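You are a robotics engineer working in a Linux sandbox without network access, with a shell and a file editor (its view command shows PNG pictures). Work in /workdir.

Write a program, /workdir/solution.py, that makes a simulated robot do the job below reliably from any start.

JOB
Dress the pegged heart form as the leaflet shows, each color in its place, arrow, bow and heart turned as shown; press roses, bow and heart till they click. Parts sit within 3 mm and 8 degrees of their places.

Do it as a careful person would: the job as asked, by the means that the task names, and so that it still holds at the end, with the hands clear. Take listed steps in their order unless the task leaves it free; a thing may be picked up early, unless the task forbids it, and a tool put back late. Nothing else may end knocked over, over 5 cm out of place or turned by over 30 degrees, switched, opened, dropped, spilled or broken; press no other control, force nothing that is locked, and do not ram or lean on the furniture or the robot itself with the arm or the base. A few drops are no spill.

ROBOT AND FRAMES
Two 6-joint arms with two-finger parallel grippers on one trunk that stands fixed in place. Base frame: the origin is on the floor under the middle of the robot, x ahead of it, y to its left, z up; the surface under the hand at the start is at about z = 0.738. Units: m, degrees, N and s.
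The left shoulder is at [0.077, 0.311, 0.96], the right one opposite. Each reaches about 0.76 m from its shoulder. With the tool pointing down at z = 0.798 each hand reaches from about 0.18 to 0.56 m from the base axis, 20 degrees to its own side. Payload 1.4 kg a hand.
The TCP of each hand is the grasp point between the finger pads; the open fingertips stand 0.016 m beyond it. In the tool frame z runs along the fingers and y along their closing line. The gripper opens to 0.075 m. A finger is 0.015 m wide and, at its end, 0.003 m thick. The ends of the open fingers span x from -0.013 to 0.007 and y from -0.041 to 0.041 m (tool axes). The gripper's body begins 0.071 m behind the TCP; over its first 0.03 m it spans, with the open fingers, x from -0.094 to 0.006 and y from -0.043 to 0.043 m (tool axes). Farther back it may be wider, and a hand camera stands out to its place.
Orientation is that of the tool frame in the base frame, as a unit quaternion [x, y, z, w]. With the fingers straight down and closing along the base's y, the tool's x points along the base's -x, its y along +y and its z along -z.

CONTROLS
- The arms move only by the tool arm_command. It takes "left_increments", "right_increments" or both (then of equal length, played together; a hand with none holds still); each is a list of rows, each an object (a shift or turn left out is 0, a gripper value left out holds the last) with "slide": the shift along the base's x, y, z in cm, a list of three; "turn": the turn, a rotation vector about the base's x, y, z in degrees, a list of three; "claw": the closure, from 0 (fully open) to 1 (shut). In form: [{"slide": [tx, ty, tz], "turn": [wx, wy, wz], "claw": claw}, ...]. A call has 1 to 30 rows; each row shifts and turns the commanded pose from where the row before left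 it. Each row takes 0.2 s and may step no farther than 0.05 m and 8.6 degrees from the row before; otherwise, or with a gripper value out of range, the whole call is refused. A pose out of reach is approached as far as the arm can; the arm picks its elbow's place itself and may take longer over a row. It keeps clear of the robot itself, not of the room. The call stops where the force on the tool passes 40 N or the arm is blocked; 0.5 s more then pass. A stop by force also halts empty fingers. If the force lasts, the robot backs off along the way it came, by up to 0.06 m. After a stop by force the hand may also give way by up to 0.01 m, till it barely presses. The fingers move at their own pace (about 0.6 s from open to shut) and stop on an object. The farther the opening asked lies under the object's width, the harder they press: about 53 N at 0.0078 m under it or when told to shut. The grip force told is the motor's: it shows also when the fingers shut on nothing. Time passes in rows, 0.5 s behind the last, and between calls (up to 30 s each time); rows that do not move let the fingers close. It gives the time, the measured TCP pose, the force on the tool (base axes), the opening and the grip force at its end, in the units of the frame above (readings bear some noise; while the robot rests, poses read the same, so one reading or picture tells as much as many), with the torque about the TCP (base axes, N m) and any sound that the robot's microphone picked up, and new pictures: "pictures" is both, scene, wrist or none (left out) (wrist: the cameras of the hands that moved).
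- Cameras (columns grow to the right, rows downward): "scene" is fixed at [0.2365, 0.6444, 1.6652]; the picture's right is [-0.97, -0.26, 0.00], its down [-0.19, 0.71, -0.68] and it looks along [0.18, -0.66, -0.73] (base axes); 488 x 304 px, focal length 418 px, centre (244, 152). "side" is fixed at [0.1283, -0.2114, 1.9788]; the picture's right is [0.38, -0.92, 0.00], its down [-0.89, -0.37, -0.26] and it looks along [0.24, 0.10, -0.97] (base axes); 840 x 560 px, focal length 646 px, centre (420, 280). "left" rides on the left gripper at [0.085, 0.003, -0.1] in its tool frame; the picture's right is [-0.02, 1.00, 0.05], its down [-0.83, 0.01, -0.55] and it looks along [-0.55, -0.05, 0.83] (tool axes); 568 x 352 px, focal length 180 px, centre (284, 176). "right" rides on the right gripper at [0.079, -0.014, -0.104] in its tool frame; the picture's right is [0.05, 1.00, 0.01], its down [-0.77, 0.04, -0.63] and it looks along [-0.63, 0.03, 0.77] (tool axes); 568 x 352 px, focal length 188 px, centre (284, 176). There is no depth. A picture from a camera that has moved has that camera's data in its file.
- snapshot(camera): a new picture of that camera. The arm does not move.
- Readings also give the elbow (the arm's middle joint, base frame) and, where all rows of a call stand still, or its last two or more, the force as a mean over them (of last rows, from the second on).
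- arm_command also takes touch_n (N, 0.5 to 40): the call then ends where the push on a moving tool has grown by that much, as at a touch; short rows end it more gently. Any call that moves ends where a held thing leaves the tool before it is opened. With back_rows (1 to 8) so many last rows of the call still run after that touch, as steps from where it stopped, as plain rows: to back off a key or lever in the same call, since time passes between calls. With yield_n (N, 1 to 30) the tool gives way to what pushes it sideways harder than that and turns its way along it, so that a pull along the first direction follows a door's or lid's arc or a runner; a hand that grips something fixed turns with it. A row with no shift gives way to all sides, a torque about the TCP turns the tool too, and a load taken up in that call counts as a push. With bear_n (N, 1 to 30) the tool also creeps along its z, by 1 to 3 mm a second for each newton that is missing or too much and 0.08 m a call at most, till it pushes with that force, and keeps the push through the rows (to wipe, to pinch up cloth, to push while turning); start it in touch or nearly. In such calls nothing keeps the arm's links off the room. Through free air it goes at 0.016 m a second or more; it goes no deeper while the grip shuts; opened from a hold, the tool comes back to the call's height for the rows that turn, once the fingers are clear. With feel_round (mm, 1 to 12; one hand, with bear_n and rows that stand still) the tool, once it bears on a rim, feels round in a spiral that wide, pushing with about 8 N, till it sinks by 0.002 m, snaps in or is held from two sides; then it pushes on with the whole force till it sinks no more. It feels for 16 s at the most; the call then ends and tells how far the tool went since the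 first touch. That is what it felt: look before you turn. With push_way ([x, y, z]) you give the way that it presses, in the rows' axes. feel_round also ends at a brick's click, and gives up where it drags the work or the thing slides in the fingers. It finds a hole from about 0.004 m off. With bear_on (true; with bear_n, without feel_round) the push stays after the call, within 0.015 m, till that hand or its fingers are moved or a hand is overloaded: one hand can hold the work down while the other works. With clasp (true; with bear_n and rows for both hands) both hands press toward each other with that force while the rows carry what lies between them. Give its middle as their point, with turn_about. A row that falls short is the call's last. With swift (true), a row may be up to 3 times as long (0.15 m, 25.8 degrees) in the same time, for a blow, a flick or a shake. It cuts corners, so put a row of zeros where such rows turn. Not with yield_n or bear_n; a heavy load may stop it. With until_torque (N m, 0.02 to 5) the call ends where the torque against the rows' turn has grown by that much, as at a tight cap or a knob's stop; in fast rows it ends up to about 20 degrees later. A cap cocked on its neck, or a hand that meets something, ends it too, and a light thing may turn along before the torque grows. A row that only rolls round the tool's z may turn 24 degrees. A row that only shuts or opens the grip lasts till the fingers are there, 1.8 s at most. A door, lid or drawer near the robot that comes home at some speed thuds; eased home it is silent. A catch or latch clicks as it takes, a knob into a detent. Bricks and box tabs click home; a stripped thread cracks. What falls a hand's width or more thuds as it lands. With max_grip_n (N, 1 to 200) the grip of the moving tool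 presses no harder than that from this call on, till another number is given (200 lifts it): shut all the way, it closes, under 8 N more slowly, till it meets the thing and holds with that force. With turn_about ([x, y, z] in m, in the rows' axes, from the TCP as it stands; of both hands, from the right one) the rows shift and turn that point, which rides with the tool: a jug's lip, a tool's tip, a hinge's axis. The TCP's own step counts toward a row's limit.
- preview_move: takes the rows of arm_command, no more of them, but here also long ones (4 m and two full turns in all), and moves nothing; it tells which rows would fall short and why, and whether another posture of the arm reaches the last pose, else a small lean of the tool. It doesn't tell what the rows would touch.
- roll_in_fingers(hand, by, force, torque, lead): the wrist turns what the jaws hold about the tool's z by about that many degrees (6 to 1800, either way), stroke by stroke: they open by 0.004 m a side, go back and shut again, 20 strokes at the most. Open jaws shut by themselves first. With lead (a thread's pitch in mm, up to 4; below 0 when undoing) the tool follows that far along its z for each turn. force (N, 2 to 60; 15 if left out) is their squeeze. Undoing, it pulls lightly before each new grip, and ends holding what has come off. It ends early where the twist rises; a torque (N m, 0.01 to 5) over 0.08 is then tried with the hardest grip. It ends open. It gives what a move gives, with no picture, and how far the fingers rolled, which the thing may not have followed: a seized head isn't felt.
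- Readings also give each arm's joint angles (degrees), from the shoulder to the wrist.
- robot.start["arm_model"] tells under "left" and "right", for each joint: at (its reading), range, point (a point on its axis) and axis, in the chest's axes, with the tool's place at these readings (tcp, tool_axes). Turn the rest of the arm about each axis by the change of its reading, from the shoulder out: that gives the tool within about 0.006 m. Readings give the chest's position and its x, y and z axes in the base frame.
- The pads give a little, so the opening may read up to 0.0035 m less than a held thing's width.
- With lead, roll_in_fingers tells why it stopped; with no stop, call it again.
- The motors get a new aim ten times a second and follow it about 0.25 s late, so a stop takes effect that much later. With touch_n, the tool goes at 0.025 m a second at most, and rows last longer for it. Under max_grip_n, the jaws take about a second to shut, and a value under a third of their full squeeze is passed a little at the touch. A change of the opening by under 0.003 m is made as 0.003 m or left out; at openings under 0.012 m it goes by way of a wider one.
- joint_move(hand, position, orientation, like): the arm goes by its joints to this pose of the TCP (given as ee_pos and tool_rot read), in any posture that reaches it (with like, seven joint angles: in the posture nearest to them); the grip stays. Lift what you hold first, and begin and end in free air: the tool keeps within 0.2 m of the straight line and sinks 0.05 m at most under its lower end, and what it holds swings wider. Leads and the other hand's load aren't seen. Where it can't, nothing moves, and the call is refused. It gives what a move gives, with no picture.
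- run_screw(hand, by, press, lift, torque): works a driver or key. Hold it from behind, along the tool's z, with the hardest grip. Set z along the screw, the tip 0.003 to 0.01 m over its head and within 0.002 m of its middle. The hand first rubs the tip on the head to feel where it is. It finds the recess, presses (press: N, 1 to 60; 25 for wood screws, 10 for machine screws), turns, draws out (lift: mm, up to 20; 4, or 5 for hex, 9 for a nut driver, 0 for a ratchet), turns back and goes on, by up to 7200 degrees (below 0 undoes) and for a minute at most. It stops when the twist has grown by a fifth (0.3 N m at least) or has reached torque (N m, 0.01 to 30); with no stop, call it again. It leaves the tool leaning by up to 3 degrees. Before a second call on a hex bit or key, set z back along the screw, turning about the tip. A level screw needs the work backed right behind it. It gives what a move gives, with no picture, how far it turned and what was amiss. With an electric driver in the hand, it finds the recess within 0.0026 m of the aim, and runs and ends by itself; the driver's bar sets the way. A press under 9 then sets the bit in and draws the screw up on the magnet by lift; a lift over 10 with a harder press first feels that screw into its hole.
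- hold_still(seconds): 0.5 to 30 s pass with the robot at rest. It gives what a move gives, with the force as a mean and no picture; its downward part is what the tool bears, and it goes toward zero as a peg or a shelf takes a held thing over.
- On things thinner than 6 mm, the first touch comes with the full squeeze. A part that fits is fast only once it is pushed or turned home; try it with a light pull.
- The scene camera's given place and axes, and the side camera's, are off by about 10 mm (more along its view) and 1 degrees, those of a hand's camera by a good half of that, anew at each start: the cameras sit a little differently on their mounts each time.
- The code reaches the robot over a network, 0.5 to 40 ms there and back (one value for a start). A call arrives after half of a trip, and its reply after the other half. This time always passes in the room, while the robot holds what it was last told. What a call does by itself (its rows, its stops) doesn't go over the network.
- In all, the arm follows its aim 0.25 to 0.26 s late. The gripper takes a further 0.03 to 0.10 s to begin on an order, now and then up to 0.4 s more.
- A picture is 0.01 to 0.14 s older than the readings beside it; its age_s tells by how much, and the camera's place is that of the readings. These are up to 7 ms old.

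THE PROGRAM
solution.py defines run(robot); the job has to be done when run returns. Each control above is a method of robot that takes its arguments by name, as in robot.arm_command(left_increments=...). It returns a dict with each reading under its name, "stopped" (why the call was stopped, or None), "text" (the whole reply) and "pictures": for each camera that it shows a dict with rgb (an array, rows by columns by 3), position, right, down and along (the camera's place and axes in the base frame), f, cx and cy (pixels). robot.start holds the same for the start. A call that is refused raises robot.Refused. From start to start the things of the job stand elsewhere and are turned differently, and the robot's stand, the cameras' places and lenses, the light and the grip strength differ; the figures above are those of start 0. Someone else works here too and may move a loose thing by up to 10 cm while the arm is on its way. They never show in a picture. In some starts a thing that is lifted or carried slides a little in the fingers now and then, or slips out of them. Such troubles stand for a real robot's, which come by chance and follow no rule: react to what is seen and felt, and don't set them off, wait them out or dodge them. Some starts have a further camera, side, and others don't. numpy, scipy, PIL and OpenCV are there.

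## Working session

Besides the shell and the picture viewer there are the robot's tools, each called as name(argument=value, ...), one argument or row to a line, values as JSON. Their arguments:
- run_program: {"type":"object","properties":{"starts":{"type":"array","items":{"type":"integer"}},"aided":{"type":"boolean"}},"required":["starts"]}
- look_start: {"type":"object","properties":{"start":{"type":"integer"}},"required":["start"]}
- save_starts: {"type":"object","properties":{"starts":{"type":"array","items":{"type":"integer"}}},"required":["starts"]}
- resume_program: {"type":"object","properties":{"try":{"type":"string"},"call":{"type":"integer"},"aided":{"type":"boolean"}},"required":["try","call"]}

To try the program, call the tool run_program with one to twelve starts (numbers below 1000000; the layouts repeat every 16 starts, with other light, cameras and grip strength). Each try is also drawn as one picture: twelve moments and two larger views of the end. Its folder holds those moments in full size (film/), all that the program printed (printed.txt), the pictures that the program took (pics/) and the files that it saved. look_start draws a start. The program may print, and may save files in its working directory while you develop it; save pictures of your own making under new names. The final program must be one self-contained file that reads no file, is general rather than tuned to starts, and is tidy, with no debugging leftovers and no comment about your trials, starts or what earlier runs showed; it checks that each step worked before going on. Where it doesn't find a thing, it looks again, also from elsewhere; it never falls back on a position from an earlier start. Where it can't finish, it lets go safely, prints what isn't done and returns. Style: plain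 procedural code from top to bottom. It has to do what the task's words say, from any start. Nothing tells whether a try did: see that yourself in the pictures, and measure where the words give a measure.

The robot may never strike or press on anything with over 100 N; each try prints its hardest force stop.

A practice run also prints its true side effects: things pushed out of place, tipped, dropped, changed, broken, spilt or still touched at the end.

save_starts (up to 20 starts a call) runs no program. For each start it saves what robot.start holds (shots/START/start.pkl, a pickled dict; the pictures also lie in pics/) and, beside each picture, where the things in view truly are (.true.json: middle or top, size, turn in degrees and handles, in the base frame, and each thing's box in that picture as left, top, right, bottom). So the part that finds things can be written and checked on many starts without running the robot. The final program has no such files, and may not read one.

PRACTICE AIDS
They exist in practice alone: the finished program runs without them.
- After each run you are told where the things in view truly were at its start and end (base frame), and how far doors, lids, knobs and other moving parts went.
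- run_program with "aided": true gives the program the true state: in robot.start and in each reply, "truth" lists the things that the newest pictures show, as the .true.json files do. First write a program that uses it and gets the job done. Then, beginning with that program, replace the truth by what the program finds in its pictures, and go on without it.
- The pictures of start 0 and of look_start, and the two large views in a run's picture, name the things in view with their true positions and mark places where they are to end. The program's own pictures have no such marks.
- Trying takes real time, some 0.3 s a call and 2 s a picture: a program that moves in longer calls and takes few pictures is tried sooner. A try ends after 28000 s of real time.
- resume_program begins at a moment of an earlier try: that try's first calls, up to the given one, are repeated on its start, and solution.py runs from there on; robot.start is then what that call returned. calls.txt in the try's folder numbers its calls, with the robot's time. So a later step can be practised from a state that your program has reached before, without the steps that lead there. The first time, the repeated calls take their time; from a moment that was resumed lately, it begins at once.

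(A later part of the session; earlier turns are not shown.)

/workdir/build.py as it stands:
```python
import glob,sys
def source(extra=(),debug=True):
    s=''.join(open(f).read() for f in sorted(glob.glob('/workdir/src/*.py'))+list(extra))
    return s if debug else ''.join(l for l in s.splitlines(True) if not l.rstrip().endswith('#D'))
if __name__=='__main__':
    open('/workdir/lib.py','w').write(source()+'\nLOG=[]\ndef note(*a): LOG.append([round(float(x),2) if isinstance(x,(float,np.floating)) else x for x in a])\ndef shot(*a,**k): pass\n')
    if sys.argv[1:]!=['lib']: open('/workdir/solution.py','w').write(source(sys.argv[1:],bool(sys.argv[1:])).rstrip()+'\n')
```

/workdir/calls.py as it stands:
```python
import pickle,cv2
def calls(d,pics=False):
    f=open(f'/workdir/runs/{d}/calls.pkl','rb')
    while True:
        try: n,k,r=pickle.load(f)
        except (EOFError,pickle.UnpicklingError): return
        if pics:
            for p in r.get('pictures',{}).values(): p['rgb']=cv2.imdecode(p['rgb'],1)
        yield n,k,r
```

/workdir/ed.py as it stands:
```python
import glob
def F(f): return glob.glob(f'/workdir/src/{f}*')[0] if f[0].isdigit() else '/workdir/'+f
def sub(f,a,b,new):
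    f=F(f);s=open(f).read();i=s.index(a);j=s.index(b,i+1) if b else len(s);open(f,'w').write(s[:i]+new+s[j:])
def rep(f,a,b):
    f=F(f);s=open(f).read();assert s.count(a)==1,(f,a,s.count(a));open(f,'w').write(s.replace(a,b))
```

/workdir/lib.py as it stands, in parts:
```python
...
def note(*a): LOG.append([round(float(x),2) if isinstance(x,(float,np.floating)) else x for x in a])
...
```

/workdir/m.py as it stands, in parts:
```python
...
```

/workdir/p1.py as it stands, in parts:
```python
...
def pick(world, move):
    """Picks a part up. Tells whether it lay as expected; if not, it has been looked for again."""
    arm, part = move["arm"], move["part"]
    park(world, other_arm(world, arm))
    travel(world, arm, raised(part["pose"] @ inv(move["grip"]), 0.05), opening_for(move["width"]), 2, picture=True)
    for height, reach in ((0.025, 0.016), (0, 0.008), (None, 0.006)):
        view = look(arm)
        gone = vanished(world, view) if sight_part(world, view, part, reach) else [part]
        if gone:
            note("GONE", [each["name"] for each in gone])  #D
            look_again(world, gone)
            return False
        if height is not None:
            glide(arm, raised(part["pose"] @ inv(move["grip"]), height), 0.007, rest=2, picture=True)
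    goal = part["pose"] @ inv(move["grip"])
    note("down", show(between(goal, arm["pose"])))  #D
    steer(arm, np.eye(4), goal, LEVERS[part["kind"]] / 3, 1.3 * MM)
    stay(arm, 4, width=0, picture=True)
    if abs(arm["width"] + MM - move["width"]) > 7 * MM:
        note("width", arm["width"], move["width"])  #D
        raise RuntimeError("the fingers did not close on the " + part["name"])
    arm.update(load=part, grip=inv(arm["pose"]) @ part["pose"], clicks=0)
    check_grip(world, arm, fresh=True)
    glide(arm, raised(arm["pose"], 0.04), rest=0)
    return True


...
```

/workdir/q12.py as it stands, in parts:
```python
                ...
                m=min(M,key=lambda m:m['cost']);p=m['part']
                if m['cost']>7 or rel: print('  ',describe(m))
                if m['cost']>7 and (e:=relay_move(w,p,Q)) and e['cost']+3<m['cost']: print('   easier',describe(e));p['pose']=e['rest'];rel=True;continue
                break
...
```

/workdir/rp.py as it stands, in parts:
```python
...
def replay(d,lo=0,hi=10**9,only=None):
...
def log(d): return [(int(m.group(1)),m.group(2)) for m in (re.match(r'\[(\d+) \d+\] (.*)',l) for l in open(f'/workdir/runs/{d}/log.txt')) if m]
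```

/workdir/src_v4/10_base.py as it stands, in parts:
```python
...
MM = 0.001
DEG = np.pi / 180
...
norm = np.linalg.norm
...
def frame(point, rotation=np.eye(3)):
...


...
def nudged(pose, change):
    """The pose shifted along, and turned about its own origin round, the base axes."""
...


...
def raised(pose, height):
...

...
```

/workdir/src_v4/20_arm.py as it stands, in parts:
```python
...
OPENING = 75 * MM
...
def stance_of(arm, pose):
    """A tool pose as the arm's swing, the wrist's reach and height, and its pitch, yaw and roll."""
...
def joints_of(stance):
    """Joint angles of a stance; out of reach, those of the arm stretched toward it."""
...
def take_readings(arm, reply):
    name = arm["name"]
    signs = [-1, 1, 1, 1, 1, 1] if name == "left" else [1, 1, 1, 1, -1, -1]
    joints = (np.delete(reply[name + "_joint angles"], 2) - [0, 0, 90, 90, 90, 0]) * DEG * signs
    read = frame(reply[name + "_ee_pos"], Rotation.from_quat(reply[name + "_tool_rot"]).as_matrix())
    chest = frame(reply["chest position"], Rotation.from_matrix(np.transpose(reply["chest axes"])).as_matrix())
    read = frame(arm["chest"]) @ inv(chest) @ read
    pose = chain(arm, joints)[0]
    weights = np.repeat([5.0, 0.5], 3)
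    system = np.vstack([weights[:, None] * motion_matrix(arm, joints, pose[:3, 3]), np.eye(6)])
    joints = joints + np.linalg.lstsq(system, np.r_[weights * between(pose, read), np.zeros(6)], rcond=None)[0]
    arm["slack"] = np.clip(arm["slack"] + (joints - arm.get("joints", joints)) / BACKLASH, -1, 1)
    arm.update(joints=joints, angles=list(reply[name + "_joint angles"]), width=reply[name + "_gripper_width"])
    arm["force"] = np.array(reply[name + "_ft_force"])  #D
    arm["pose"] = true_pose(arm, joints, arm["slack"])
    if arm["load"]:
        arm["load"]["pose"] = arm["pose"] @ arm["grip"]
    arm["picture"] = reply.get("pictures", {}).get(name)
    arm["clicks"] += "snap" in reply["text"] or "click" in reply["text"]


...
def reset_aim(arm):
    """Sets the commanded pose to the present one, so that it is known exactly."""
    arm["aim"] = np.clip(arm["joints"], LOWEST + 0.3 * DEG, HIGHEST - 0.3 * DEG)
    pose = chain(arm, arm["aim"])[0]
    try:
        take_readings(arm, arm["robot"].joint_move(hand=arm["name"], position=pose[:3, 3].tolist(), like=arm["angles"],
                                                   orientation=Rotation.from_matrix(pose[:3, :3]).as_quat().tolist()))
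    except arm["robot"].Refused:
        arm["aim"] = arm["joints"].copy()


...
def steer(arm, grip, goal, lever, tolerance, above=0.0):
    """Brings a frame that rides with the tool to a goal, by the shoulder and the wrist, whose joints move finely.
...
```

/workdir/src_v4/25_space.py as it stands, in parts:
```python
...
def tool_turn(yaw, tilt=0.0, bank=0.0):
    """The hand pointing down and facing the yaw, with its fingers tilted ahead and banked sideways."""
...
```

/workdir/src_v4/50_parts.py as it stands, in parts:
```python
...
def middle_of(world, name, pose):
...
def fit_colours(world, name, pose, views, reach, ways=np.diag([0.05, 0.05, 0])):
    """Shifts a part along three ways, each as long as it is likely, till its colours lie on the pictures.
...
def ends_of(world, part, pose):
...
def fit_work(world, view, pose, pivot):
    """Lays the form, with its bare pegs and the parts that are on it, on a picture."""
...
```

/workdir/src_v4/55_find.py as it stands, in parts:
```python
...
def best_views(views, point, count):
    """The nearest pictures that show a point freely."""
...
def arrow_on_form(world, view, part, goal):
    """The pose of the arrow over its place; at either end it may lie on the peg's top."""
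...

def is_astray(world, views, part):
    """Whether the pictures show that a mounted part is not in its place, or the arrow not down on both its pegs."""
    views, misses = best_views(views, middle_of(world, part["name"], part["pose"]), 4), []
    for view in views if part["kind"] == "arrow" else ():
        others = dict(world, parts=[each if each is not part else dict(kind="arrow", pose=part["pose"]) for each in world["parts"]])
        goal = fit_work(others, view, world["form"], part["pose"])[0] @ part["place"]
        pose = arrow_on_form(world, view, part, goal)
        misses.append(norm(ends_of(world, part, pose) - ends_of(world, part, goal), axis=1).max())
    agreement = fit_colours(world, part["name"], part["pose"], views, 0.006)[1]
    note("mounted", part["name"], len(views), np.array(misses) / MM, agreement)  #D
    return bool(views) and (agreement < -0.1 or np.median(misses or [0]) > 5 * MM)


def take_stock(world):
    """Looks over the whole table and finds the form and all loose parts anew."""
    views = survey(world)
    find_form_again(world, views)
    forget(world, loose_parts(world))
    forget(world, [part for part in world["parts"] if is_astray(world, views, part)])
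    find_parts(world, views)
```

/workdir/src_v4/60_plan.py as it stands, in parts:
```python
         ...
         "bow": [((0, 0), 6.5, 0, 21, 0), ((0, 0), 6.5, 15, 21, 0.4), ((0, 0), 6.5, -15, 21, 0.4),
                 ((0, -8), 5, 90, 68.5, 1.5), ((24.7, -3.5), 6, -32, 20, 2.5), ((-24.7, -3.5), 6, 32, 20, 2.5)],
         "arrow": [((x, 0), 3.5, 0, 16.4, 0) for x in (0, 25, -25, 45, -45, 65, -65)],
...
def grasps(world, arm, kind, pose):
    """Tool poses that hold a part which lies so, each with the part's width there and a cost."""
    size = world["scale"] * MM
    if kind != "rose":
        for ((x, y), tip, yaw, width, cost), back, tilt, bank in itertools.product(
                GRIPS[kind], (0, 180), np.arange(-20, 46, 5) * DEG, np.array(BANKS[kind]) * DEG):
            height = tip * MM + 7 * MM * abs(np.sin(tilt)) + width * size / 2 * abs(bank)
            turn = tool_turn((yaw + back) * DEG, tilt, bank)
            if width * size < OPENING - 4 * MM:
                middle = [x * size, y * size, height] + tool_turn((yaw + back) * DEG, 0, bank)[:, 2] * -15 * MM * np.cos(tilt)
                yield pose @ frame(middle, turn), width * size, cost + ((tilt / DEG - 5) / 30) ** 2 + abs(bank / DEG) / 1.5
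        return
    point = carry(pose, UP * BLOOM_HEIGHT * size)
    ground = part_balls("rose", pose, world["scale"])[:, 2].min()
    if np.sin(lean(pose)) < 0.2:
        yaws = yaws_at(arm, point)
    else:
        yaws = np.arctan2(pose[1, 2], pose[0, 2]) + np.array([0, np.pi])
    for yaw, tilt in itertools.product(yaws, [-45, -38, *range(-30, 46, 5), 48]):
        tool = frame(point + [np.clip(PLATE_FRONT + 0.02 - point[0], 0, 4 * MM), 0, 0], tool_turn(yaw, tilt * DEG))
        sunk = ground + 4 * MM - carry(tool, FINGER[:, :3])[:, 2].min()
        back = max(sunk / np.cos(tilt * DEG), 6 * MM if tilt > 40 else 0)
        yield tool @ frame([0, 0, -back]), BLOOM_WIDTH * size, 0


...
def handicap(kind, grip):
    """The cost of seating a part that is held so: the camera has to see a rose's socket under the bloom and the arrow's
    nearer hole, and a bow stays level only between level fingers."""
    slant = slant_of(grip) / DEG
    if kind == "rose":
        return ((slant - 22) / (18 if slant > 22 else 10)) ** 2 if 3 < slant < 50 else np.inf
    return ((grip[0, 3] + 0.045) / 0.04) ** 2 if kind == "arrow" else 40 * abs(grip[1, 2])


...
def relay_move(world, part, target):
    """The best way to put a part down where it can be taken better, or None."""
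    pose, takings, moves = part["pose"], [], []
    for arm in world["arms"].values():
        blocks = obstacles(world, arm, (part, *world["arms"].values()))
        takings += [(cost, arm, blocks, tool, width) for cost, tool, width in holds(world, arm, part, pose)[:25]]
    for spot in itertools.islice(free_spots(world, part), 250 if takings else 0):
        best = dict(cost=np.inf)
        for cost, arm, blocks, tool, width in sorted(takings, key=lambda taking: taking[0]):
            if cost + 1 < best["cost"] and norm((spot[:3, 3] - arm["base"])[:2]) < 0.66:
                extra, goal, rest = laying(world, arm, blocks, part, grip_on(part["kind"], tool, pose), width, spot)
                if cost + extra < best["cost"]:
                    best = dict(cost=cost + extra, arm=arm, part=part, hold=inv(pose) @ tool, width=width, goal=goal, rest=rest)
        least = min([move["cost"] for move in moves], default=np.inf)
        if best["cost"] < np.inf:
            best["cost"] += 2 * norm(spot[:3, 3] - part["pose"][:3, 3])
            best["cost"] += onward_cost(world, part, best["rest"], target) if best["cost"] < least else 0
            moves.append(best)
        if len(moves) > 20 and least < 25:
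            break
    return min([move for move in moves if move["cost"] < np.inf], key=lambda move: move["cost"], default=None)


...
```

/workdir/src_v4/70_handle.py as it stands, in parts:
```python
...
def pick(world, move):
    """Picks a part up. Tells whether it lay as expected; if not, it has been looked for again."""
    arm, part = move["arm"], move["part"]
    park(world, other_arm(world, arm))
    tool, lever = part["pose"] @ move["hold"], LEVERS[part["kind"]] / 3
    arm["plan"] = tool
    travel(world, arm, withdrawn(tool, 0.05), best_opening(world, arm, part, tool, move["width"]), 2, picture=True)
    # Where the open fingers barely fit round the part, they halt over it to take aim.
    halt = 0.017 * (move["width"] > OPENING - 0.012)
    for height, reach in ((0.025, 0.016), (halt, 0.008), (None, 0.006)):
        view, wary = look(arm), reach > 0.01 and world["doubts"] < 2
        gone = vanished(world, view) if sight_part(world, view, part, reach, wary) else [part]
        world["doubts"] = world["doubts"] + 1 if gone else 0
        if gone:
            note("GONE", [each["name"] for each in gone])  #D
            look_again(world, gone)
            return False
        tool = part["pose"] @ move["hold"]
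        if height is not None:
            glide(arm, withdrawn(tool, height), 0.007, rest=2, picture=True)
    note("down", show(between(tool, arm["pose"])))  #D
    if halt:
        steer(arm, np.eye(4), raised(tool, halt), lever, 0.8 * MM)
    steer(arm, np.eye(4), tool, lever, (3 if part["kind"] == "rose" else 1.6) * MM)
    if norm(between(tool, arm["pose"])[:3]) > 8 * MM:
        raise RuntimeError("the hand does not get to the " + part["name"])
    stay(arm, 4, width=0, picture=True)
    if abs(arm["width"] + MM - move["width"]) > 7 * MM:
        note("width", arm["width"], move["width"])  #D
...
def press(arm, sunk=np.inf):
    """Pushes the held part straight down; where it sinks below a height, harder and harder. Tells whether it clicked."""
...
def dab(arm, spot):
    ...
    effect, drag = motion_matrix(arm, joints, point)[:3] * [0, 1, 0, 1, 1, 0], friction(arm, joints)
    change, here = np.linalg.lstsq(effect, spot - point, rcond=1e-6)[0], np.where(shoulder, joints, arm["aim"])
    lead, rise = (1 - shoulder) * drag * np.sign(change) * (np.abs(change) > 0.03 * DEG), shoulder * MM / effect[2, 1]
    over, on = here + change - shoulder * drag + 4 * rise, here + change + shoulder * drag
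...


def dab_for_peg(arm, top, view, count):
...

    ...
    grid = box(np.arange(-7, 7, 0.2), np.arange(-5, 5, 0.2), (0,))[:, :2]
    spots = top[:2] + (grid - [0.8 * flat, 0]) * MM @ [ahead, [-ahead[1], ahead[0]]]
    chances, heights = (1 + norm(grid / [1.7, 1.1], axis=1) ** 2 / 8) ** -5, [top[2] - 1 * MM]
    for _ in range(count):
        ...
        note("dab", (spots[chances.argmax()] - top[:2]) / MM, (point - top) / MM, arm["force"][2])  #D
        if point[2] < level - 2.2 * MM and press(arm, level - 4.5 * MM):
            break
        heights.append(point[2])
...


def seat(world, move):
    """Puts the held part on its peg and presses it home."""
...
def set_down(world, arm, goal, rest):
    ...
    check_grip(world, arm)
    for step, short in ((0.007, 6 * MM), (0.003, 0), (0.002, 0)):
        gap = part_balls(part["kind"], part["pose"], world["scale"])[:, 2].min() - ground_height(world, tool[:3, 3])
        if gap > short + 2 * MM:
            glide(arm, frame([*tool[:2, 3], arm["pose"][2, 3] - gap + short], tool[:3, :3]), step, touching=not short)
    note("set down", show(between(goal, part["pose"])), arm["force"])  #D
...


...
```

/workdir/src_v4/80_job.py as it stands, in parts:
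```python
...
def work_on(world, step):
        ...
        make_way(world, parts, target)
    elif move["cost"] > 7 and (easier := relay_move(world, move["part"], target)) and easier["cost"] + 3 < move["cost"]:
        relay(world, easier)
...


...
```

```bash
cd /workdir && diff -r src src_v4 && echo same; cat W.py | head -40; cat dev.py | head -120
```

```text
same
from lib import *
import pickle,time,sys,glob
from tr import truth
from m import mont
np.set_printoptions(precision=2,suppress=True,linewidth=200)
src=open('dev.py').read();exec(src[src.index('def describe'):src.index('_shots=')]);exec(src[src.index('def show'):src.index('def true_tilt')])
import lib;lib.show=show;lib.true_tilt=lambda *a:0;lib.describe=describe
def W(i,gt=True):
    w=pickle.load(open(f'/workdir/runs/{"015" if i<8 else "016"}_start{i}/w0.pkl','rb'))
    if gt: w['truth']=truth_parts(w,truth(i))
    return w
def WB(i):
    w=W(i)
    for a in w['arms'].values(): balance_colours(w,a,w['views'])
    return w
COL=dict(red=(255,0,0),pink=(0,-130,200),pale=(255,255,0),teal=(0,255,255),socket=(0,255,0),ground=(70,90,70),board=(-30,-50,50))
def classes(v): return np.uint8(np.clip(sum(material(v,k)[...,None]*c for k,c in COL.items()),0,255))
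def WB(i):
    w=W(i)
    for a in w['arms'].values(): balance_colours(w,a,w['views'])
    for v in w['views']: place_view(v,w['arms'][v['hand']])
    return w
def WP(i):
    w=WB(i);w.update({k:v for k,v in pickle.load(open(f'worlds/{i}.pkl','rb')).items() if k not in('views','arms','truth')});return w
def WW(i):
    w=pickle.load(open(f'/workdir/worlds/{i}.pkl','rb'));w['chance']=np.random.default_rng(1)
    middle = w["leaflet"] @ frame([0, 0, 0], spin(0, -LEAFLET_LEAN)) @ frame([0, 0.09, LEAFLET_HEIGHT / 2])
    w["furniture"] = [block(middle, [LEAFLET_WIDTH / 2 + 0.015, 0.1, LEAFLET_HEIGHT / 2])]
    w['first form']=w['form']
    for a in w['arms'].values(): a['failures']=[]
    return w

# ---- development only
import pickle as _pk, time as _time
np.set_printoptions(precision=2,suppress=True,linewidth=200)
class Rec:
    def __init__(s,robot):
        s.r=robot;s.start=robot.start;s.Refused=robot.Refused;s.f=open('calls.pkl','wb');s.last=robot.start;s.n=0;s.t=robot.start.get('t',0);s.put('start',{},robot.start)
    def put(s,name,k,r):
        r=dict(r);r['pictures']={a:dict(b,rgb=cv2.imencode('.png',b['rgb'],[cv2.IMWRITE_PNG_COMPRESSION,1])[1]) for a,b in r.get('pictures',{}).items()}
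        _pk.dump((name,k,r),s.f);s.f.flush()
    def __getattr__(s,name):
        def f(**k):
            if _time.time()-_T0>_LIMIT[0] or s.n>1000: raise TimeoutError('watchdog')
            try: r=getattr(s.r,name)(**k)
            except s.Refused as e:
                s.put(name,k,{'refused':str(e)});note('REFUSED',name,str(e)[:200]);raise
            s.n+=1;s.put(name,k,r);s.last=r;s.t=r.get('t',s.t)
            x=[l for l in r['text'].split('\n') if not l.startswith(('t:','left_','right_','chest','left joints','right joints','stops so far'))]
            if name!='preview_move' and (x or r['stopped']): note('  reply:',[l[:150] for l in x] or r['stopped'])
            return r
        return f
_T0=_time.time();_LIMIT=[9000]
_log=open('log.txt','w');_R=[None]
def note(*a):
    print(f'[{_R[0].n} {_R[0].t:.0f}]' if _R[0] else '',*[round(float(x),4) if isinstance(x,(float,np.floating)) else x for x in a],file=_log,flush=True)
def wrap_robot(robot):
    _R[0]=Rec(robot);return _R[0]
def things(name): return [t for t in _R[0].last.get('truth',[]) if t['name'].endswith(name)]
def tool_at(p,yaw,tilt): return frame(p,spin(2,yaw*DEG)@spin(1,-tilt*DEG)@DOWN)
def save_world(world):
    w=dict(world,arms={k:dict(a,robot=None,picture=None) for k,a in world['arms'].items()},mishaps=None)
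    _pk.dump(w,open(f'w{_R[0].n}.pkl','wb'))
def load_world(robot,path):
    w=_pk.load(open(path,'rb'));w['mishaps']=(RuntimeError,robot.Refused);w.setdefault('doubts',0);w.setdefault('chance',np.random.default_rng(1))
    for a in w['arms'].values(): a['robot']=robot;take_readings(a,robot.start);a['picture']=None;a.setdefault('failures',[]);a.setdefault('plan',None)
    for p in w['parts']: p.setdefault('seen close',False)
    return w
def describe(m):
    a=m['arm'];T=m['part']['pose']@m['hold'];m=dict(m,grip=grip_on(m['part']['kind'],T,m['part']['pose']));U=m['goal']@inv(m['grip'])
    return f"{m['part']['name']} {m['part']['pose'][:2,3]*100} {a['name'][0].upper()} tilt{np.degrees(np.arcsin(-T[2,0])):.0f}>{np.degrees(np.arcsin(-U[2,0])):.0f} roll{readings_for(a,T)[5]/DEG:.0f}>{readings_for(a,U)[5]/DEG:.0f}"+(f" w{m['width']/MM:.0f} x{inv(m['grip'])[0,3]/MM:.0f} bank{np.degrees(np.arcsin(T[2,1])):.0f}" if m['part']['kind']!='rose' else '')+f" ={m['cost']:.1f}"
def truth_parts(world,T=None):
    T=T or _R[0].last['truth'];f=[t for t in T if 'form' in t['name']]
    if f and 'G' not in world: f=f[0];world['G']=world['form']@inv(frame([*f['centre'][:2],f['foot_top_z'][0]+.02*world['scale']],spin(2,f['yaw']*DEG)))
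    o=[];s=world['scale']*MM
    for t in T:
        k=t['name'].split()[-1]
        if k in SHAPES:
            off,dy={'rose':((0,0),0),'heart':((0,0),-24.3),'bow':((-4,12.5),0),'arrow':((1,0),0)}[k]
            o.append(dict(kind=k,pose=world['G']@frame(t['centre'],spin(2,t['yaw']*DEG)@spin(0,t['tilt']*DEG))@frame([off[0]*s,off[1]*s,-t['size'][2]/2],spin(2,dy*DEG))))
    return o
_shots=[0]
def shot(world,view,items,tag='',half=None):
    P=[project(view,carry(T,p)) for k,T in items for _,p,_ in silhouette(view,pieces_of(world,k) if k!='peg' else [('x',layers(circle(2.5),0,9)*MM)],T)]
    uv=np.vstack(P) if P else view['centre'][None];c=(uv.min(0)+uv.max(0))/2;h=half or np.abs(uv-c).max()*1.2+6
    im=cv2.warpAffine(view['rgb'],np.array([[h/150,0,c[0]-h],[0,h/150,c[1]-h]]),(300,300),flags=cv2.INTER_CUBIC|cv2.WARP_INVERSE_MAP)
    for u in (uv-c+h)*150/h: cv2.circle(im,(int(u[0]+.5),int(u[1]+.5)),0,(255,255,0))
    im=im[::-1,::-1,::-1].copy();cv2.putText(im,f'{_R[0].n if _R[0] else ""} {tag}',(3,14),0,.45,(255,255,0));cv2.imwrite(f's{_shots[0]:03d}.png',im);_shots[0]+=1
def show(c): return np.asarray(c)*np.repeat([1e3,1/DEG],3)
def true_tilt(world,part):
    T=things(part['kind'])
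    if not T: return ''
    t=min(T,key=lambda t:norm(t['centre']-part['pose'][:3,3]));return f"true tilt {t['tilt']} yaw {t['yaw']} mine {lean(part['pose'])/DEG:.1f}"
def start_truth(i):
    import json,glob
    o=[]
    for f in glob.glob(f'/workdir/shots/{i}/pics/*.true.json'):
        for t in json.load(open(f))['things']:
            t.pop('box',None)
            if t not in o:o.append(t)
    return o
```

```bash
cd /workdir && cat src/45_survey.py; sed -n 1,75p src/30_vision.py; ls; ls runs 2>/dev/null | tail -20
```

```text
def viewpoint(arm, target, distance, rotation, ahead=22 * DEG):
    """The tool pose at which the camera sees a point, that far ahead of the tool's own direction."""
    way = np.array([-np.sin(ahead), 0, np.cos(ahead)])
    return frame(target - rotation @ (arm["mount"][:3, 3] + distance * way), rotation)


def usable(world, arm, blocks, pose, margin):
    joints = readings_for(arm, pose)
    return joint_room(joints) > 3 * DEG and clearance(world, arm, blocks, joints, OPENING) > margin


def look_round(world, arm, aside=0):
    """Pictures of the table from high up, two of them with the fingers shut."""
    park(world, other_arm(world, arm))
    near = [(0.27, swing, 5) for swing in (50, 20, -10, -35, -60)]
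    far = [(0.37, swing, 12) for swing in (-50, -30, -10, 10, 35)]
    views = []
    for index, (reach, swing, tilt) in enumerate(near + far):
        swing = (swing + aside) * DEG * arm["side"]
        pose = frame(arm["base"] + [reach * np.cos(swing), reach * np.sin(swing), 0.04], tool_turn(swing, tilt * DEG))
        travel(world, arm, pose, 0 if index in (1, 3) else OPENING, rest=3, picture=True)
        views.append(look(arm))
    return views


def take_pictures(world, arm, poses):
    views = []
    while poses:
        park(world, other_arm(world, arm))
        nearest = np.argmin([np.abs(readings_for(arm, pose) - arm["joints"]).max() for pose in poses])
        travel(world, arm, poses.pop(nearest), OPENING, rest=3, picture=True)
        views.append(look(arm))
    return views


def nearest_arm(world, point):
    """The arm that can best look at a point."""
    return min(world["arms"].values(), key=lambda arm: abs(norm((point - arm["base"])[:2]) - 0.35))


def study(world, arm, point, scatter, count):
    """Pictures of a spot from several sides."""
    chance, blocks, poses = world["chance"], obstacles(world, arm, [other_arm(world, arm)]), []
    for _ in range(3000):
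        target = point + np.r_[chance.uniform(-scatter, scatter, 2), 0]
        turn = tool_turn(*(chance.uniform([-70, -20, -22], [70, 35, 22]) * DEG + [bearing(arm, target), 0, 0]))
        pose = viewpoint(arm, target, chance.uniform(0.22, 0.45), turn)
        unknown = "leaflet" not in world and carry(inv(world["form"]), pose[:3, 3])[1] > 0.06
        sight = np.linspace(np.r_[point, 0], np.r_[(pose @ arm["mount"])[:3, 3], 0.04], 8)[1:]
        if (pose[2, 3] > world["form"][2, 3] + 0.09 and not unknown and gaps_to(blocks[1:2], sight)[0] > 0
                and usable(world, arm, blocks, pose, 0.03)):
            poses.append(pose)
        if len(poses) == 2 * count:
            break
    return take_pictures(world, arm, sorted(poses, key=lambda pose: norm(pose[:3, 3] - point))[:count])


def survey(world):
    """Pictures of the board and its surroundings, each time from somewhere else."""
    views = []
    for arm in world["arms"].values():
        blocks, poses = obstacles(world, arm, [other_arm(world, arm)]), []
        for reach, tilt, shown in ((0.2, -6, 0.22), (0.29, 3, 0.35), (0.39, 12, 0.5)):
            for swing in (np.arange(-80, 60, 26) + world["chance"].uniform(0, 26)) * DEG:
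                ahead = spin(2, swing)[:, 0]
                pose = frame(arm["base"] + reach * ahead, tool_turn(swing, tilt * DEG))
                near = depth_in(world["board outline"], arm["base"] + shown * ahead) > -0.13
                if near and usable(world, arm, blocks, pose, 0.03):
                    poses.append(pose)
        views += take_pictures(world, arm, poses)
    return views


def balance_colours(world, arm, views):
    """Sets a camera's colour balance by the board inside the form."""
    views = [view for view in views if view["hand"] == arm["name"]]
    spots = carry(world["form"], layers(circle(15, (0, 10)), -FORM_HEIGHT) * MM)[:, None]
    colours = np.vstack([sample(view["rgb"], project(view, spots))[sample(view["free"], project(view, spots)) > 0.9]
                         for view in views])
    arm["balance"] = BOARD_COLOUR / np.float32(np.percentile(colours, range(25, 76), 0).mean(0))
    for view in views:
        view.update(balance=arm["balance"], maps={})


def get_bearings(world):
    """Finds the form and measures both arms and their cameras against it. Gives all the pictures."""
    arms, views = list(world["arms"].values()), []
    for arm in arms:
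        seen = look_round(world, arm)
        measure_mount(arm, seen)
        for view in seen:
            place_view(view, arm)
        views += seen
    if not sum(sight_form(view, world) for view in views):
        views += [view for arm in arms for view in look_round(world, arm, 12)]
        if not sum(sight_form(view, world) for view in views):
            raise RuntimeError("the form is not in sight")
    for arm in reversed(arms):
        calibrate(world, views)
        seen = study(world, arm, world["form"][:3, 3], 0.06, 11)
        for view in seen:
            sight_form(view, world)
        views += seen
    calibrate(world, views)
    world["table"] = world["board"] - BOARD_THICKNESS
    for arm in arms:
        balance_colours(world, arm, views)
    return views

# ---------------------------------------------------------------- pictures

def project(view, points, camera=None):
    camera = view["camera"] if camera is None else camera
    local = (np.asarray(points) - camera[:3, 3]) @ camera[:3, :3]
    return local[..., :2] / np.maximum(local[..., 2:], 5 * MM) * view["f"] + view["centre"]


def rays(view, pixels):
    flat = (np.asarray(pixels, float) - view["centre"]) / view["f"]
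    return np.concatenate([flat, np.ones_like(flat[..., :1])], -1) @ view["camera"][:3, :3].T


def on_level(view, pixels, height):
    """Where the rays through these pixels meet a level plane."""
    eye, ways = view["camera"][:3, 3], rays(view, pixels)
    return eye + ways * (height - eye[2]) / np.minimum(ways[..., 2:], -1e-3)


def sample(image, pixels):
    """The image's values at these pixels; zero outside it."""
    pixels = np.asarray(pixels, np.float32)
    if not pixels.size:
        return np.zeros(pixels.shape[:-1] + image.shape[2:])
    values = cv2.remap(image, pixels.reshape(len(pixels), -1, 2), None, cv2.INTER_LINEAR)
    return values.reshape(pixels.shape[:-1] + image.shape[2:])


def cover(view, pieces, margin=0):
    """Mask of what convex pieces, given by their corners, hide in the picture."""
    mask = np.zeros(view["rgb"].shape[:2], np.uint8)
    for piece in pieces:
        if ((piece - view["camera"][:3, 3]) @ view["camera"][:3, 2]).max() > 0.02:
            corners = np.clip(project(view, piece), -2000, 2000)
            cv2.fillConvexPoly(mask, cv2.convexHull(np.int32(np.round(corners * 8))), 1, shift=3)
    return cv2.dilate(mask, np.ones((2 * margin + 1,) * 2, np.uint8)) > 0


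def gripper_pieces(arm):
    """The gripper as convex pieces in the tool frame."""
    half = arm["width"] / MM / 2
    tip = np.array([[8, 0, 14], [8, 2, 14], [-8, 0, 15], [-45, 0, -31], [8, 7, -15], [8, 0, -23]])
    root = np.array([[8, 7, -15], [8, 0, -15], [8, 25, -55], [8, 25, -72], [8, 0, -72], [-45, 0, -31],
                     [-68, 0, -65], [-68, 25, -72]])
    pieces = [(piece + [0, half, 0]) * [1, side, 1] for piece in (tip, root) for side in (1, -1)]
    pieces.append(box((7, -20), (-22 - half, 38 - half), (-65, -78)))
    pieces.append(np.vstack([box((-6, -80), (-52, 52), (-71, -113)), box((-14, -80), (-32, 32), (-170,))]))
    return [piece * [1, -arm["side"], 1] * MM for piece in pieces]


PLATE = [box((0, PLATE_FRONT), (y, y + 0.087), (-0.17, -0.09)) for y in np.arange(-5, 5) * 0.087]


def place_view(view, arm):
    """Sets the camera's pose, and the part of the picture that the gripper and the robot's plate leave free."""
    view["tool"] = true_pose(arm, view["joints"], view["slack"])
    view["camera"] = view["tool"] @ arm["mount"]
    free = ~cover(view, [carry(view["tool"], piece) for piece in view["gripper"]], 2)
    if view["camera"][0, 3] < PLATE_FRONT + 0.01 or view["tool"][2, 3] > arm["chest"][2] - 0.1:
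        free &= ~cover(view, [piece + arm["chest"] for piece in PLATE], 4)
    view["free"] = np.pad(free[2:-2, 2:-2], 2).astype(np.float32)


def look(arm):
    """The hand camera's picture at the present pose."""
    if arm["picture"] is None:
        stay(arm, picture=True)
    picture, arm["picture"] = arm["picture"], None
    view = dict(rgb=picture["rgb"], f=picture["f"], centre=np.array([picture["cx"], picture["cy"]]) - 0.5,
                hand=arm["name"], joints=arm["joints"], slack=arm["slack"], width=arm["width"],
                gripper=gripper_pieces(arm), balance=arm["balance"], maps={})
    place_view(view, arm)
    return view

W.py
__pycache__
a1.py
bowv.pkl
build.py
c1.py
c2.py
c3.py
c4.py
c5.py
calls.py
col.pkl
dabs.pkl
dev.py
e1.py
e2.py
e20.py
e3.py
e30.py
e31.py
e4.py
e5.py
e6.py
e7.py
e8.py
e9.py
e_res.py
ed.py
eps.pkl
f0.py
f1.py
f2.py
f3.py
f4.py
fake.py
formavg.npy
fviews.pkl
g0.py
g1.py
g2.py
gcams.pkl
gfit.pkl
k0.py
kin.py
last.sh
leaf.py
leaf2.py
lg.sh
lib.py
m.py
mont.py
o1
o1.txt
o2
o2.txt
p1.py
p2.py
p3.py
pics
plot.py
q1.py
q10.py
q11.py
q12.py
q13.py
q14.py
q15.py
q16.py
q17.py
q18.py
q19.py
q2.py
q20.py
q21.py
q22.py
q23.py
q24.py
q25.py
q3.py
q30.py
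q31.py
q32.py
q33.py
q34.py
q35.py
q36.py
q4.py
q40.py
q41.py
q42.py
q43.py
q44.py
q45.py
q46.py
q47.py
q48.py
q49.py
q5.py
q50.py
q6.py
q7.py
q8.py
q9.py
res.sh
rp.py
runs
shots
sm.py
solution.py
src
src_v2
src_v3
src_v4
start0
t1.py
tr.py
tt.py
v
vis.py
worlds
wviews.pkl
021_start13
021_start3
021_start6
021_start8
022_start1
022_start4
023_start8
024_start13
025_start13
025_start6
026_start1
026_start10
026_start13
026_start3
027_start11
027_start12
027_start14
027_start15
027_start8
027_start9
```

```bash
cd /workdir && cat q50.py; cat lg.sh; cat rp.py; grep -n "dab" runs/027_start15/log.txt | awk '{print}' | sed -n 1,400p | awk -F'[][]' '{split($6,a," "); if (a[1]*a[1]+a[2]*a[2]>36) print}' | head -20
```

```text
from rp import *
import os
D=pickle.load(open('dabs.pkl','rb')) if os.path.exists('dabs.pkl') else {}
for d in sys.argv[1:]:
    if d in D: continue
    E=[];cur=None
    for n,l in log(d):
        if l.startswith('====='): cur=dict(l=l,dabs=[],rounds=0,d=d,n=n);E.append(cur)
        if l.startswith('before'): cur['rounds']+=1;cur['last']=len(cur['dabs'])
        if l.startswith('dab'): cur['dabs'].append((n,*[np.array(x.split(),float) for x in re.findall(r'\[([^\]]*)\]',l)]))
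    E=[e for e in E if e['dabs']];M={e['dabs'][-1][0]:e for e in E}
    for i,w,k,r,v in replay(d,only=()):
        if i in M:
            a=w['arms']['left' if 'left_increments' in k else 'right'];M[i].update(ray=a['pose'][:3,3]-[0,0,.02]-(a['pose']@a['mount'])[:3,3],joints=a['joints'])
    D[d]=E
pickle.dump(D,open('dabs.pkl','wb'))
R=[]
for E in D.values():
    for e in E:
        u=unit(e['ray'][:2]);p=e['dabs'][-1][2];lv=[x[2][2] for x in e['dabs'][e['last']:-1]]
        R.append(('rose' not in e['l'],np.degrees(np.arcsin(-unit(e['ray'])[2])),p[:2]@u,p[1]*u[0]-p[0]*u[1],len(e['dabs']),np.median(lv) if lv else np.nan,p[2]))
        if len(e['dabs'])>7: print(e['d'],e['n'],e['l'][6:70],np.array(R[-1][1:]).round(1),(e['joints']/DEG)[[2,4]].round())
R=np.array(R,float)
for tag,m in(('flat',R[:,0]>0),('el<20',(R[:,0]==0)&(R[:,1]<20)),('20-33',(R[:,0]==0)&(R[:,1]>=20)&(R[:,1]<33)),('>33',(R[:,0]==0)&(R[:,1]>=33))):
    print(tag,m.sum(),'mean',np.nanmean(R[m,1:],0),'sd',np.nanstd(R[m,1:],0))
# lg.sh dir lo hi [pattern] [width]
grep -v "reply: \['stops so far: [0-9]*, the hardest at [0-9]* N'\]" /workdir/runs/$1/log.txt | awk -F'[][ ]' -v a=$2 -v b=$3 '$2>=a && $2<=b' | grep -E "${4:-.}" | sed -e "s/the \(left\|right\) tool went since the first touch://" -e "s/'stops so far: [0-9]*, the hardest at [0-9]* N', //" -e 's/stopped in row [0-9]* (\(left\|right\) hand): //' -e 's/; the commanded pose.*//' -e 's/  */ /g' | cut -c1-${5:-150}
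from W import *
from calls import calls
import re
def replay(d,lo=0,hi=10**9,only=None):
    "yields i, world (last saved), call args, reply, view"
    ws=sorted(int(f.split('/w')[-1][:-4]) for f in glob.glob(f'/workdir/runs/{d}/w*.pkl'));w=None
    first=int(re.match(r'\[(\d+)',open(f'/workdir/runs/{d}/log.txt').readline()).group(1));off=first if first>50 and 'found arrow' not in open(f'/workdir/runs/{d}/log.txt').readline() else 0
    for i,(n,k,r) in enumerate(calls(d)):
        i+=off
        if i>hi: return
        v=None
        if w is not None and 'text' in r:
            for h,a in w['arms'].items():
                if h+'_increments' in k or k.get('hand')==h:
                    want=i>=lo and h in r['pictures'] and (only is None or i in only)
                    if want: r['pictures'][h]['rgb']=cv2.imdecode(r['pictures'][h]['rgb'],1)
                    take_readings(a,r)
                    if want: v=look(a)
            if i>=lo: yield i,w,k,r,v
        if i in ws and (i>=max([x for x in ws if x<lo],default=0)): w=pickle.load(open(f'/workdir/runs/{d}/w{i}.pkl','rb'))
def log(d): return [(int(m.group(1)),m.group(2)) for m in (re.match(r'\[(\d+) \d+\] (.*)',l) for l in open(f'/workdir/runs/{d}/log.txt')) if m]
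90:[160 319] dab [ 0.87 -2.02] [  7.21 -13.34  -4.75] 0.3
```

```bash
cd /workdir && ./lg.sh 027_start15 135 175 . 130; cat > q51.py <<'E'
from rp import *
# wrist aim minus reading after each dab
R=[]
for d in sys.argv[1:]:
    dabs={n for n,l in log(d) if l.startswith('dab')}
    aim={}
    for i,w,k,r,v in replay(d,only=()):
        for h,a in w['arms'].items():
            if k.get('hand')==h: aim[h]=frame(k['position'],Rotation.from_quat(k['orientation']).as_matrix())
            elif h+'_increments' in k and h in aim:
                for row in k[h+'_increments']:
                    aim[h]=nudged(aim[h],np.r_[np.array(row.get('slide',[0,0,0]))/100,np.array(row.get('turn',[0,0,0]))*DEG])
                if i in dabs: R.append((i,*((joints_of(stance_of(a,aim[h]))-a['joints'])/DEG)))
R=np.array(R);print(len(R));print(np.percentile(R[:,1:],[0,1,5,25,50,75,95,99,100],axis=0));print(R[(R[:,0]>140)&(R[:,0]<165)][:25])
E
python3 build.py lib; python3 q51.py 027_start15 027_start12 027_start9 027_start14
```

```text
[136 270] mounted red rose 1 [] 1.0076
[136 270] ===== red rose [39.54 21.5 ] L tilt30>30 roll1>3 =2.1
[138 275] sight [ 1.32 -0.02 0.15] 1.1075 [0.38 0.22 1.47 2.05] 0.8636
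[139 278] sight [0.51 0.26 0.26] 1.1349 [ 1.68 -0.25 -0.04 0.48] 0.8172
[140 280] sight [-0.56 0.24 -0.98] 1.1268 [-0.38 0.37 -0.49 1. ] 0.8119
[140 280] down [-3.11 0.86 -1.73 0.24 0.71 -1.08]
[141 281] steered 1 [0. 0.31 0. 0.29 0.02 0. ]
[142 283] grip [-0.41 0.07 -0.43] 1.2305 [-1.33 -0.17 0.79 -0. -0.07 0. ] 0.8228 slide 0.3253 0.0437 true tilt 0 yaw -103.0 mine 0
[145 290] grip [-0.2 0.19 -0.22] 1.1562 [ 0.07 0.06 0.03 -0. -0.01 0. ] 0.8101 slide 0.1048 0.0437 true tilt 0 yaw -153.0 mine 0.2
[145 290] form [ 4.53 2.61 0.63 -0.21 -0.14 0.81] 0.9758
[146 292] grip [-0.46 0.85 -0.53] 1.228 [-0.04 0.04 0.04 -0. -0.03 0. ] 0.7436 slide 0.0409 0.0437 true tilt 1 yaw -151.0 mine 0.6
[146 292] form [-4.8 -2.69 0.67 -0.18 0.14 -0.71] 0.9048
[146 292] before [1.06 3.49 5.36 0.55 0.33 0.28]
[150 298] steered 4 [0. 0.19 0. 0.69 0.68 0. ]
[151 300] dab [0. 0.] [ 0.21 -0.31 0.75] 3.8
[152 302] dab [-0.47 1.1 ] [ 0.2 -0.3 0.74] 2.3
[153 304] dab [-0.55 1.29] [-0.43 0.82 0.35] 3.2
[154 307] dab [ 0.79 -1.84] [-0.42 0.81 0.1 ] 3.6
[155 309] dab [ 0.79 -1.84] [-0.42 0.8 -0. ] 3.9
[156 311] dab [ 0.87 -2.02] [-0.48 0.9 -0.19] 5.2
[157 313] dab [ 0.87 -2.02] [-0.18 0.84 0.02] 4.5
[158 315] dab [ 0.87 -2.02] [-0.17 0.82 -0.08] 5.0
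[159 317] dab [ 0.87 -2.02] [-0.16 0.8 -0.17] 5.8
[160 319] dab [ 0.87 -2.02] [ 7.21 -13.34 -4.75] 0.3
[165 326] reply: ['the arm was blocked
[166 327] pressed 38 [ 1.2 -3.1 1.1] -3.1168 False
[167 329] dab [ 0.87 -2.02] [ 1.83 -3.29 -0.97] 3.9
[168 332] dab [ 0.42 -2. ] [ 0.11 -0.24 -1.09] 3.0
[169 334] dab [ 0.24 -2.07] [ 0.19 -0.38 -0.83] 2.8
[170 336] dab [ 0.32 -2.26] [-1.42 -2.09 -0.55] 3.9
[171 338] dab [ 0.69 -2.1 ] [ 0.03 -2.16 -0.54] 2.6
[172 340] dab [ 1.89 -1.36] [ 1.52 -1.34 -0.57] 2.0
[173 342] lowered [-0.03 0.06 -0.08] 0.0054 [-1.2 2.6 2.5]
[174 360] reply: [' [0.0014, -0.0014, 0.0]']
[174 360] felt [ 2.05 -1.83 -1.95] 0
227
[[-0.25  0.65 -1.63 -3.9  -0.79 -0.23]
 [-0.23  1.05 -1.3  -2.35 -0.68 -0.21]
 [-0.16  1.28 -1.01 -0.65 -0.55 -0.15]
 [-0.09  2.09 -0.45 -0.14 -0.27 -0.05]
 [-0.02  2.39 -0.21  0.18 -0.02  0.01]
 [ 0.05  2.52  0.13  0.46  0.14  0.09]
 [ 0.18  2.71  0.46  0.79  0.36  0.17]
 [ 0.28  3.06  1.23  1.13  0.53  0.26]
 [ 0.31  3.21  1.32  1.44  0.78  0.3 ]]
[[151.     0.04   2.68   0.1   -0.04   0.04   0.03]
 [152.     0.07   2.52   0.1    0.27   0.08   0.03]
 [153.     0.02   2.41   0.12   0.31   0.12   0.02]
 [154.     0.04   2.48   0.22  -0.4    0.05   0.02]
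 [155.     0.06   2.52   0.23  -1.06  -0.01   0.01]
 [156.     0.04   2.58   0.13  -1.71  -0.09   0.01]
 [157.     0.09   2.51   0.24  -2.55  -0.27   0.01]
 [158.     0.07   2.59   0.15  -3.17  -0.32   0.01]
 [159.     0.12   2.52   0.23  -3.9   -0.48   0.  ]
 [160.     0.11   1.43   0.27  -0.26  -0.31   0.  ]
 [144.    -0.05   1.33  -0.56   0.73  -0.31  -0.04]
 [149.    -0.1    2.52  -0.22  -0.19  -0.26  -0.11]
 [150.    -0.08   2.37  -0.15   0.12   0.03  -0.12]
 [151.    -0.07   2.5   -0.4    0.54   0.02  -0.2 ]
 [152.    -0.14   2.48  -0.42   0.04  -0.15  -0.11]
 [153.    -0.11   2.06   0.41  -0.78  -0.23  -0.12]
 [154.    -0.11   2.51   0.29  -0.61  -0.39  -0.12]
 [155.    -0.11   2.27   0.29   0.14   0.07  -0.14]
 [156.    -0.1    2.34  -0.04   0.37   0.17  -0.12]
 [154.     0.18   1.54  -0.12   0.41   0.35  -0.01]]
```

```bash
cd /workdir && cat > /tmp/e.py <<'E'
from ed import *
rep('60','''                 ((0, -8), 5, 90, 68.5, 1.5), ((24.7, -3.5), 6, -32, 20, 2.5), ((-24.7, -3.5), 6, 32, 20, 2.5)],''',
 '''                 ((24.7, -3.5), 6, -32, 20, 2.5), ((-24.7, -3.5), 6, 32, 20, 2.5)],''')
sub('60','''            if width * size < OPENING - 4 * MM:''','''        return
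''','''            middle = [x * size, y * size, height] - tool_turn((yaw + back) * DEG, 0, bank)[:, 2] * 15 * MM * np.cos(tilt)
            yield pose @ frame(middle, turn), width * size, cost + ((tilt / DEG - 5) / 30) ** 2 + abs(bank / DEG) / 1.5
''')
sub('70','''    # Where the open fingers barely''','''        view, wary =''','''    for height, reach in ((0.025, 0.016), (0, 0.008), (None, 0.006)):
''')
rep('70','''    if halt:
        steer(arm, np.eye(4), raised(tool, halt), lever, 0.8 * MM)
''','')
rep('70','((0.007, 6 * MM), (0.003, 0), (0.002, 0))','((0.005, 9 * MM), (0.003, 0), (0.002, 0))')
rep('70','step, touching=not short)','step, touching=True)')
# arrow check
sub('55','def is_astray','def take_stock','''def arrow_miss(world, view, part):
    """How far the picture shows the worse end of the mounted arrow from its seat."""
    parts = [dict(kind="arrow", pose=part["pose"]) if each is part else each for each in world["parts"]]
    goal = fit_work(dict(world, parts=parts), view, world["form"], part["pose"])[0] @ part["place"]
    pose = arrow_on_form(world, view, part, goal)
    return norm(ends_of(world, part, pose) - ends_of(world, part, goal), axis=1).max()


def is_astray(world, views, part):
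    """Whether the pictures show that a mounted part is not in its place, or the arrow not down on both its pegs."""
    arrow, middle = part["kind"] == "arrow", middle_of(world, part["name"], part["pose"])
    views = best_views(views, middle, 4) or views * (arrow and len(views) == 1)
    misses = [arrow_miss(world, view, part) if arrow else 0 for view in views]
    _, agreement, area = fit_colours(world, part["name"], part["pose"], views, 0.006)
    note("mounted", part["name"], len(views), np.array(misses) / MM, agreement)  #D
    return area != 0 and (agreement < -0.1 or np.median(misses) > 5 * MM)


''')
# dabbing
rep('70','''    change, here = np.linalg.lstsq(effect, spot - point, rcond=1e-6)[0], np.where(shoulder, joints, arm["aim"])
''','''    change = np.linalg.lstsq(effect, spot - point, rcond=1e-6)[0]
    here = joints + (1 - shoulder) * np.clip(arm["aim"] - joints, -1.5 * drag, 1.5 * drag)
''')
rep('70','''    spots = top[:2] + (grid - [0.8 * flat, 0]) * MM @ [ahead, [-ahead[1], ahead[0]]]
    chances, heights = (1 + norm(grid / [1.7, 1.1], axis=1) ** 2 / 8) ** -5, [top[2] - 1 * MM]''',
'''    spots = top[:2] + (grid - [0.7, 0]) * MM @ [ahead, [-ahead[1], ahead[0]]]
    chances, heights = (1 + norm(grid / [1.7, 1.4 if flat else 1], axis=1) ** 2 / 8) ** -5, [top[2] - 1 * MM]''')
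rep('70','''        if point[2] < level - 2.2 * MM and press(arm, level - 4.5 * MM):
''','''        sunk = point[2] < level - 2.2 * MM and norm(point[:2] - top[:2]) < 8 * MM
        caught = np.abs(arm["aim"] - arm["joints"])[3:5].max() > 1.6 * DEG
        if (sunk or caught) and press(arm, level - 4.5 * MM):
''')
rep('80','''    elif move["cost"] > 7 and (easier := relay_move(world, move["part"], target)) and easier["cost"] + 3 < move["cost"]:''',
'''    elif move["cost"] > 6 and (easier := relay_move(world, move["part"], target)) and easier["cost"] + 2 < move["cost"]:''')
rep('60','if len(moves) > 20 and least < 25:','if len(moves) > max(20, 4 * least):')
rep('60','''        return ((slant - 22) / (18 if slant > 22 else 10)) ** 2 if 3 < slant < 50 else np.inf''',
'''        return ((slant - 22) / (18 if slant > 22 else 10)) ** 2 + max(slant - 38, 0) / 4 if 3 < slant < 50 else np.inf''')
rep('q12.py',"if m['cost']>7 and (e:=relay_move(w,p,Q)) and e['cost']+3<","if m['cost']>6 and (e:=relay_move(w,p,Q)) and e['cost']+2<")
rep('q12.py',"if m['cost']>7 or rel","if m['cost']>6 or rel or name=='bow'")
E
PYTHONPATH=. python3 /tmp/e.py && python3 build.py lib && (timeout 560 python3 -u q12.py 0 2 4 5 7 8 > o1.txt 2>&1 & timeout 560 python3 -u q12.py 11 12 15 1 3 9 10 14 > o2.txt 2>&1; wait; cat o1.txt o2.txt)
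```

```text
## 0
   red rose [68.26  2.44] L tilt48>48 roll-3>3 =7.0
   easier red rose [68.26  2.44] L tilt48>48 roll-3>2 =4.0
   red rose [41.43 -0.93] R tilt20>20 roll-9>-5 =1.3
   bow [ 48.72 -45.12] R tilt15>15 roll65>54 w20 x-0 bank0 =3.8
## 2
   relay cream rose [64.36  8.33] L tilt48>48 roll-35>-0 =3.0 0 7 s
   cream rose [ 43.12 -10.34] R tilt20>20 roll-0>-39 =0.9
   cream rose [65.27  3.75] L tilt45>45 roll-5>-0 =7.2
   easier cream rose [65.27  3.75] L tilt48>48 roll-5>-0 =1.6
   cream rose [ 44.   -11.76] R tilt20>20 roll2>21 =0.7
   bow [ 50.53 -54.59] R tilt15>15 roll75>67 w21 x0 bank0 =4.5
## 4
   bow [ 48.52 -61.76] R tilt20>20 roll20>-100 w20 x0 bank0 =5.1
## 5
   bow [ 57.87 -34.62] R tilt20>20 roll69>59 w20 x-0 bank0 =4.8
## 7
   pink rose [56.78 15.41] R tilt48>48 roll3>-11 =8.4
   easier pink rose [56.78 15.41] L tilt45>45 roll-1>-2 =1.2
   pink rose [42.84 -2.52] R tilt20>20 roll-6>-27 =0.6
   bow [ 55.06 -44.14] R tilt20>20 roll73>74 w21 x-0 bank0 =5.0
## 8
   relay red rose [19.09 27.25] L tilt-10>-10 roll9>23 =4.0 0 8 s
   red rose [41.61 35.54] L tilt25>25 roll-7>4 =0.8
   bow [ 66.71 -15.57] R tilt23>23 roll-84>-73 w21 x1 bank20 =35.5
   easier bow [ 66.71 -15.57] R tilt34>34 roll70>22 w21 x-1 bank-15 =20.1
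   bow [30.77 25.62] L tilt25>25 roll-69>-21 w21 x0 bank0 =4.4
## 11
   relay cream rose [25.9  27.41] L tilt-38>48 roll24>-100 =7.1 94 19 s
   relay cream rose [31.9  17.85] R tilt45>-17 roll12>88 =1.6 0 8 s
   cream rose [33.38  8.65] R tilt20>20 roll-10>15 =0.6
   bow [ 60.97 -35.44] R tilt35>35 roll79>67 w21 x-0 bank0 =13.8
   easier bow [ 60.97 -35.44] R tilt30>30 roll61>-9 w20 x25 bank0 =11.0
   bow [ 56.54 -46.22] R tilt30>30 roll7>67 w21 x0 bank0 =6.0
## 12
   relay red rose [42.83 14.81] L tilt48>-42 roll-5>47 =5.4 90 12 s
   relay red rose [38.28 21.54] R tilt48>-14 roll-1>0 =4.3 0 10 s
   red rose [ 40.72 -30.69] R tilt20>20 roll-13>-96 =2.8
   relay cream rose [56.75  9.02] L tilt48>-14 roll1>-62 =2.8 0 13 s
   cream rose [32.39 -1.1 ] R tilt20>20 roll-3>37 =1.7
   bow [ 40.07 -53.49] R tilt10>10 roll-71>-77 w20 x0 bank0 =3.7
## 15
   relay arrow [ 51.92 -60.03] R tilt28>30 roll-14>65 w16 x65 bank-0 =12.3 0 143 s
   arrow [ 57.19 -55.59] R tilt-10>-10 roll-114>-53 w16 x25 bank0 =9.7
   bow [ 56.29 -40.99] R tilt20>20 roll75>74 w21 x0 bank0 =5.8
## 1
   relay pink rose [63.74 10.6 ] L tilt48>48 roll2>-1 =1.2 0 7 s
   pink rose [44.23  0.58] R tilt20>20 roll-7>-30 =0.6
   bow [ 56.75 -42.16] R tilt25>25 roll73>67 w22 x-0 bank0 =6.5
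## 3
   relay pink rose [39.1  36.22] L tilt48>-48 roll58>40 =5.9 84 17 s
   relay pink rose [35.76 22.29] R tilt48>-14 roll-3>41 =1.9 0 10 s
   pink rose [ 37.14 -11.3 ] L tilt25>25 roll-5>23 =1.0
   bow [ 37.04 -35.09] R tilt10>10 roll50>46 w21 x0 bank0 =3.3
   heart [ 20.94 -34.68] R tilt-20>-20 roll44>-105 w45 x-0 bank0 =13.1
   easier heart [ 20.94 -34.68] R tilt-20>-20 roll15>2 w44 x6 bank0 =3.3
   heart [ 29.18 -46.03] R tilt-0>-0 roll84>-70 w44 x-6 bank0 =1.2
## 9
   bow [ 40.53 -53.95] R tilt10>10 roll-66>-76 w21 x0 bank0 =3.8
## 10
   relay pink rose [17.33 -3.08] L tilt-25>-25 roll50>14 =5.9 0 10 s
   pink rose [25.69  8.68] R tilt25>25 roll12>-24 =1.3
   bow [ 44.75 -40.95] R tilt10>10 roll74>75 w20 x-0 bank0 =3.7
## 14
   bow [ 44.31 -38.77] R tilt15>15 roll57>49 w20 x-0 bank0 =3.5
```

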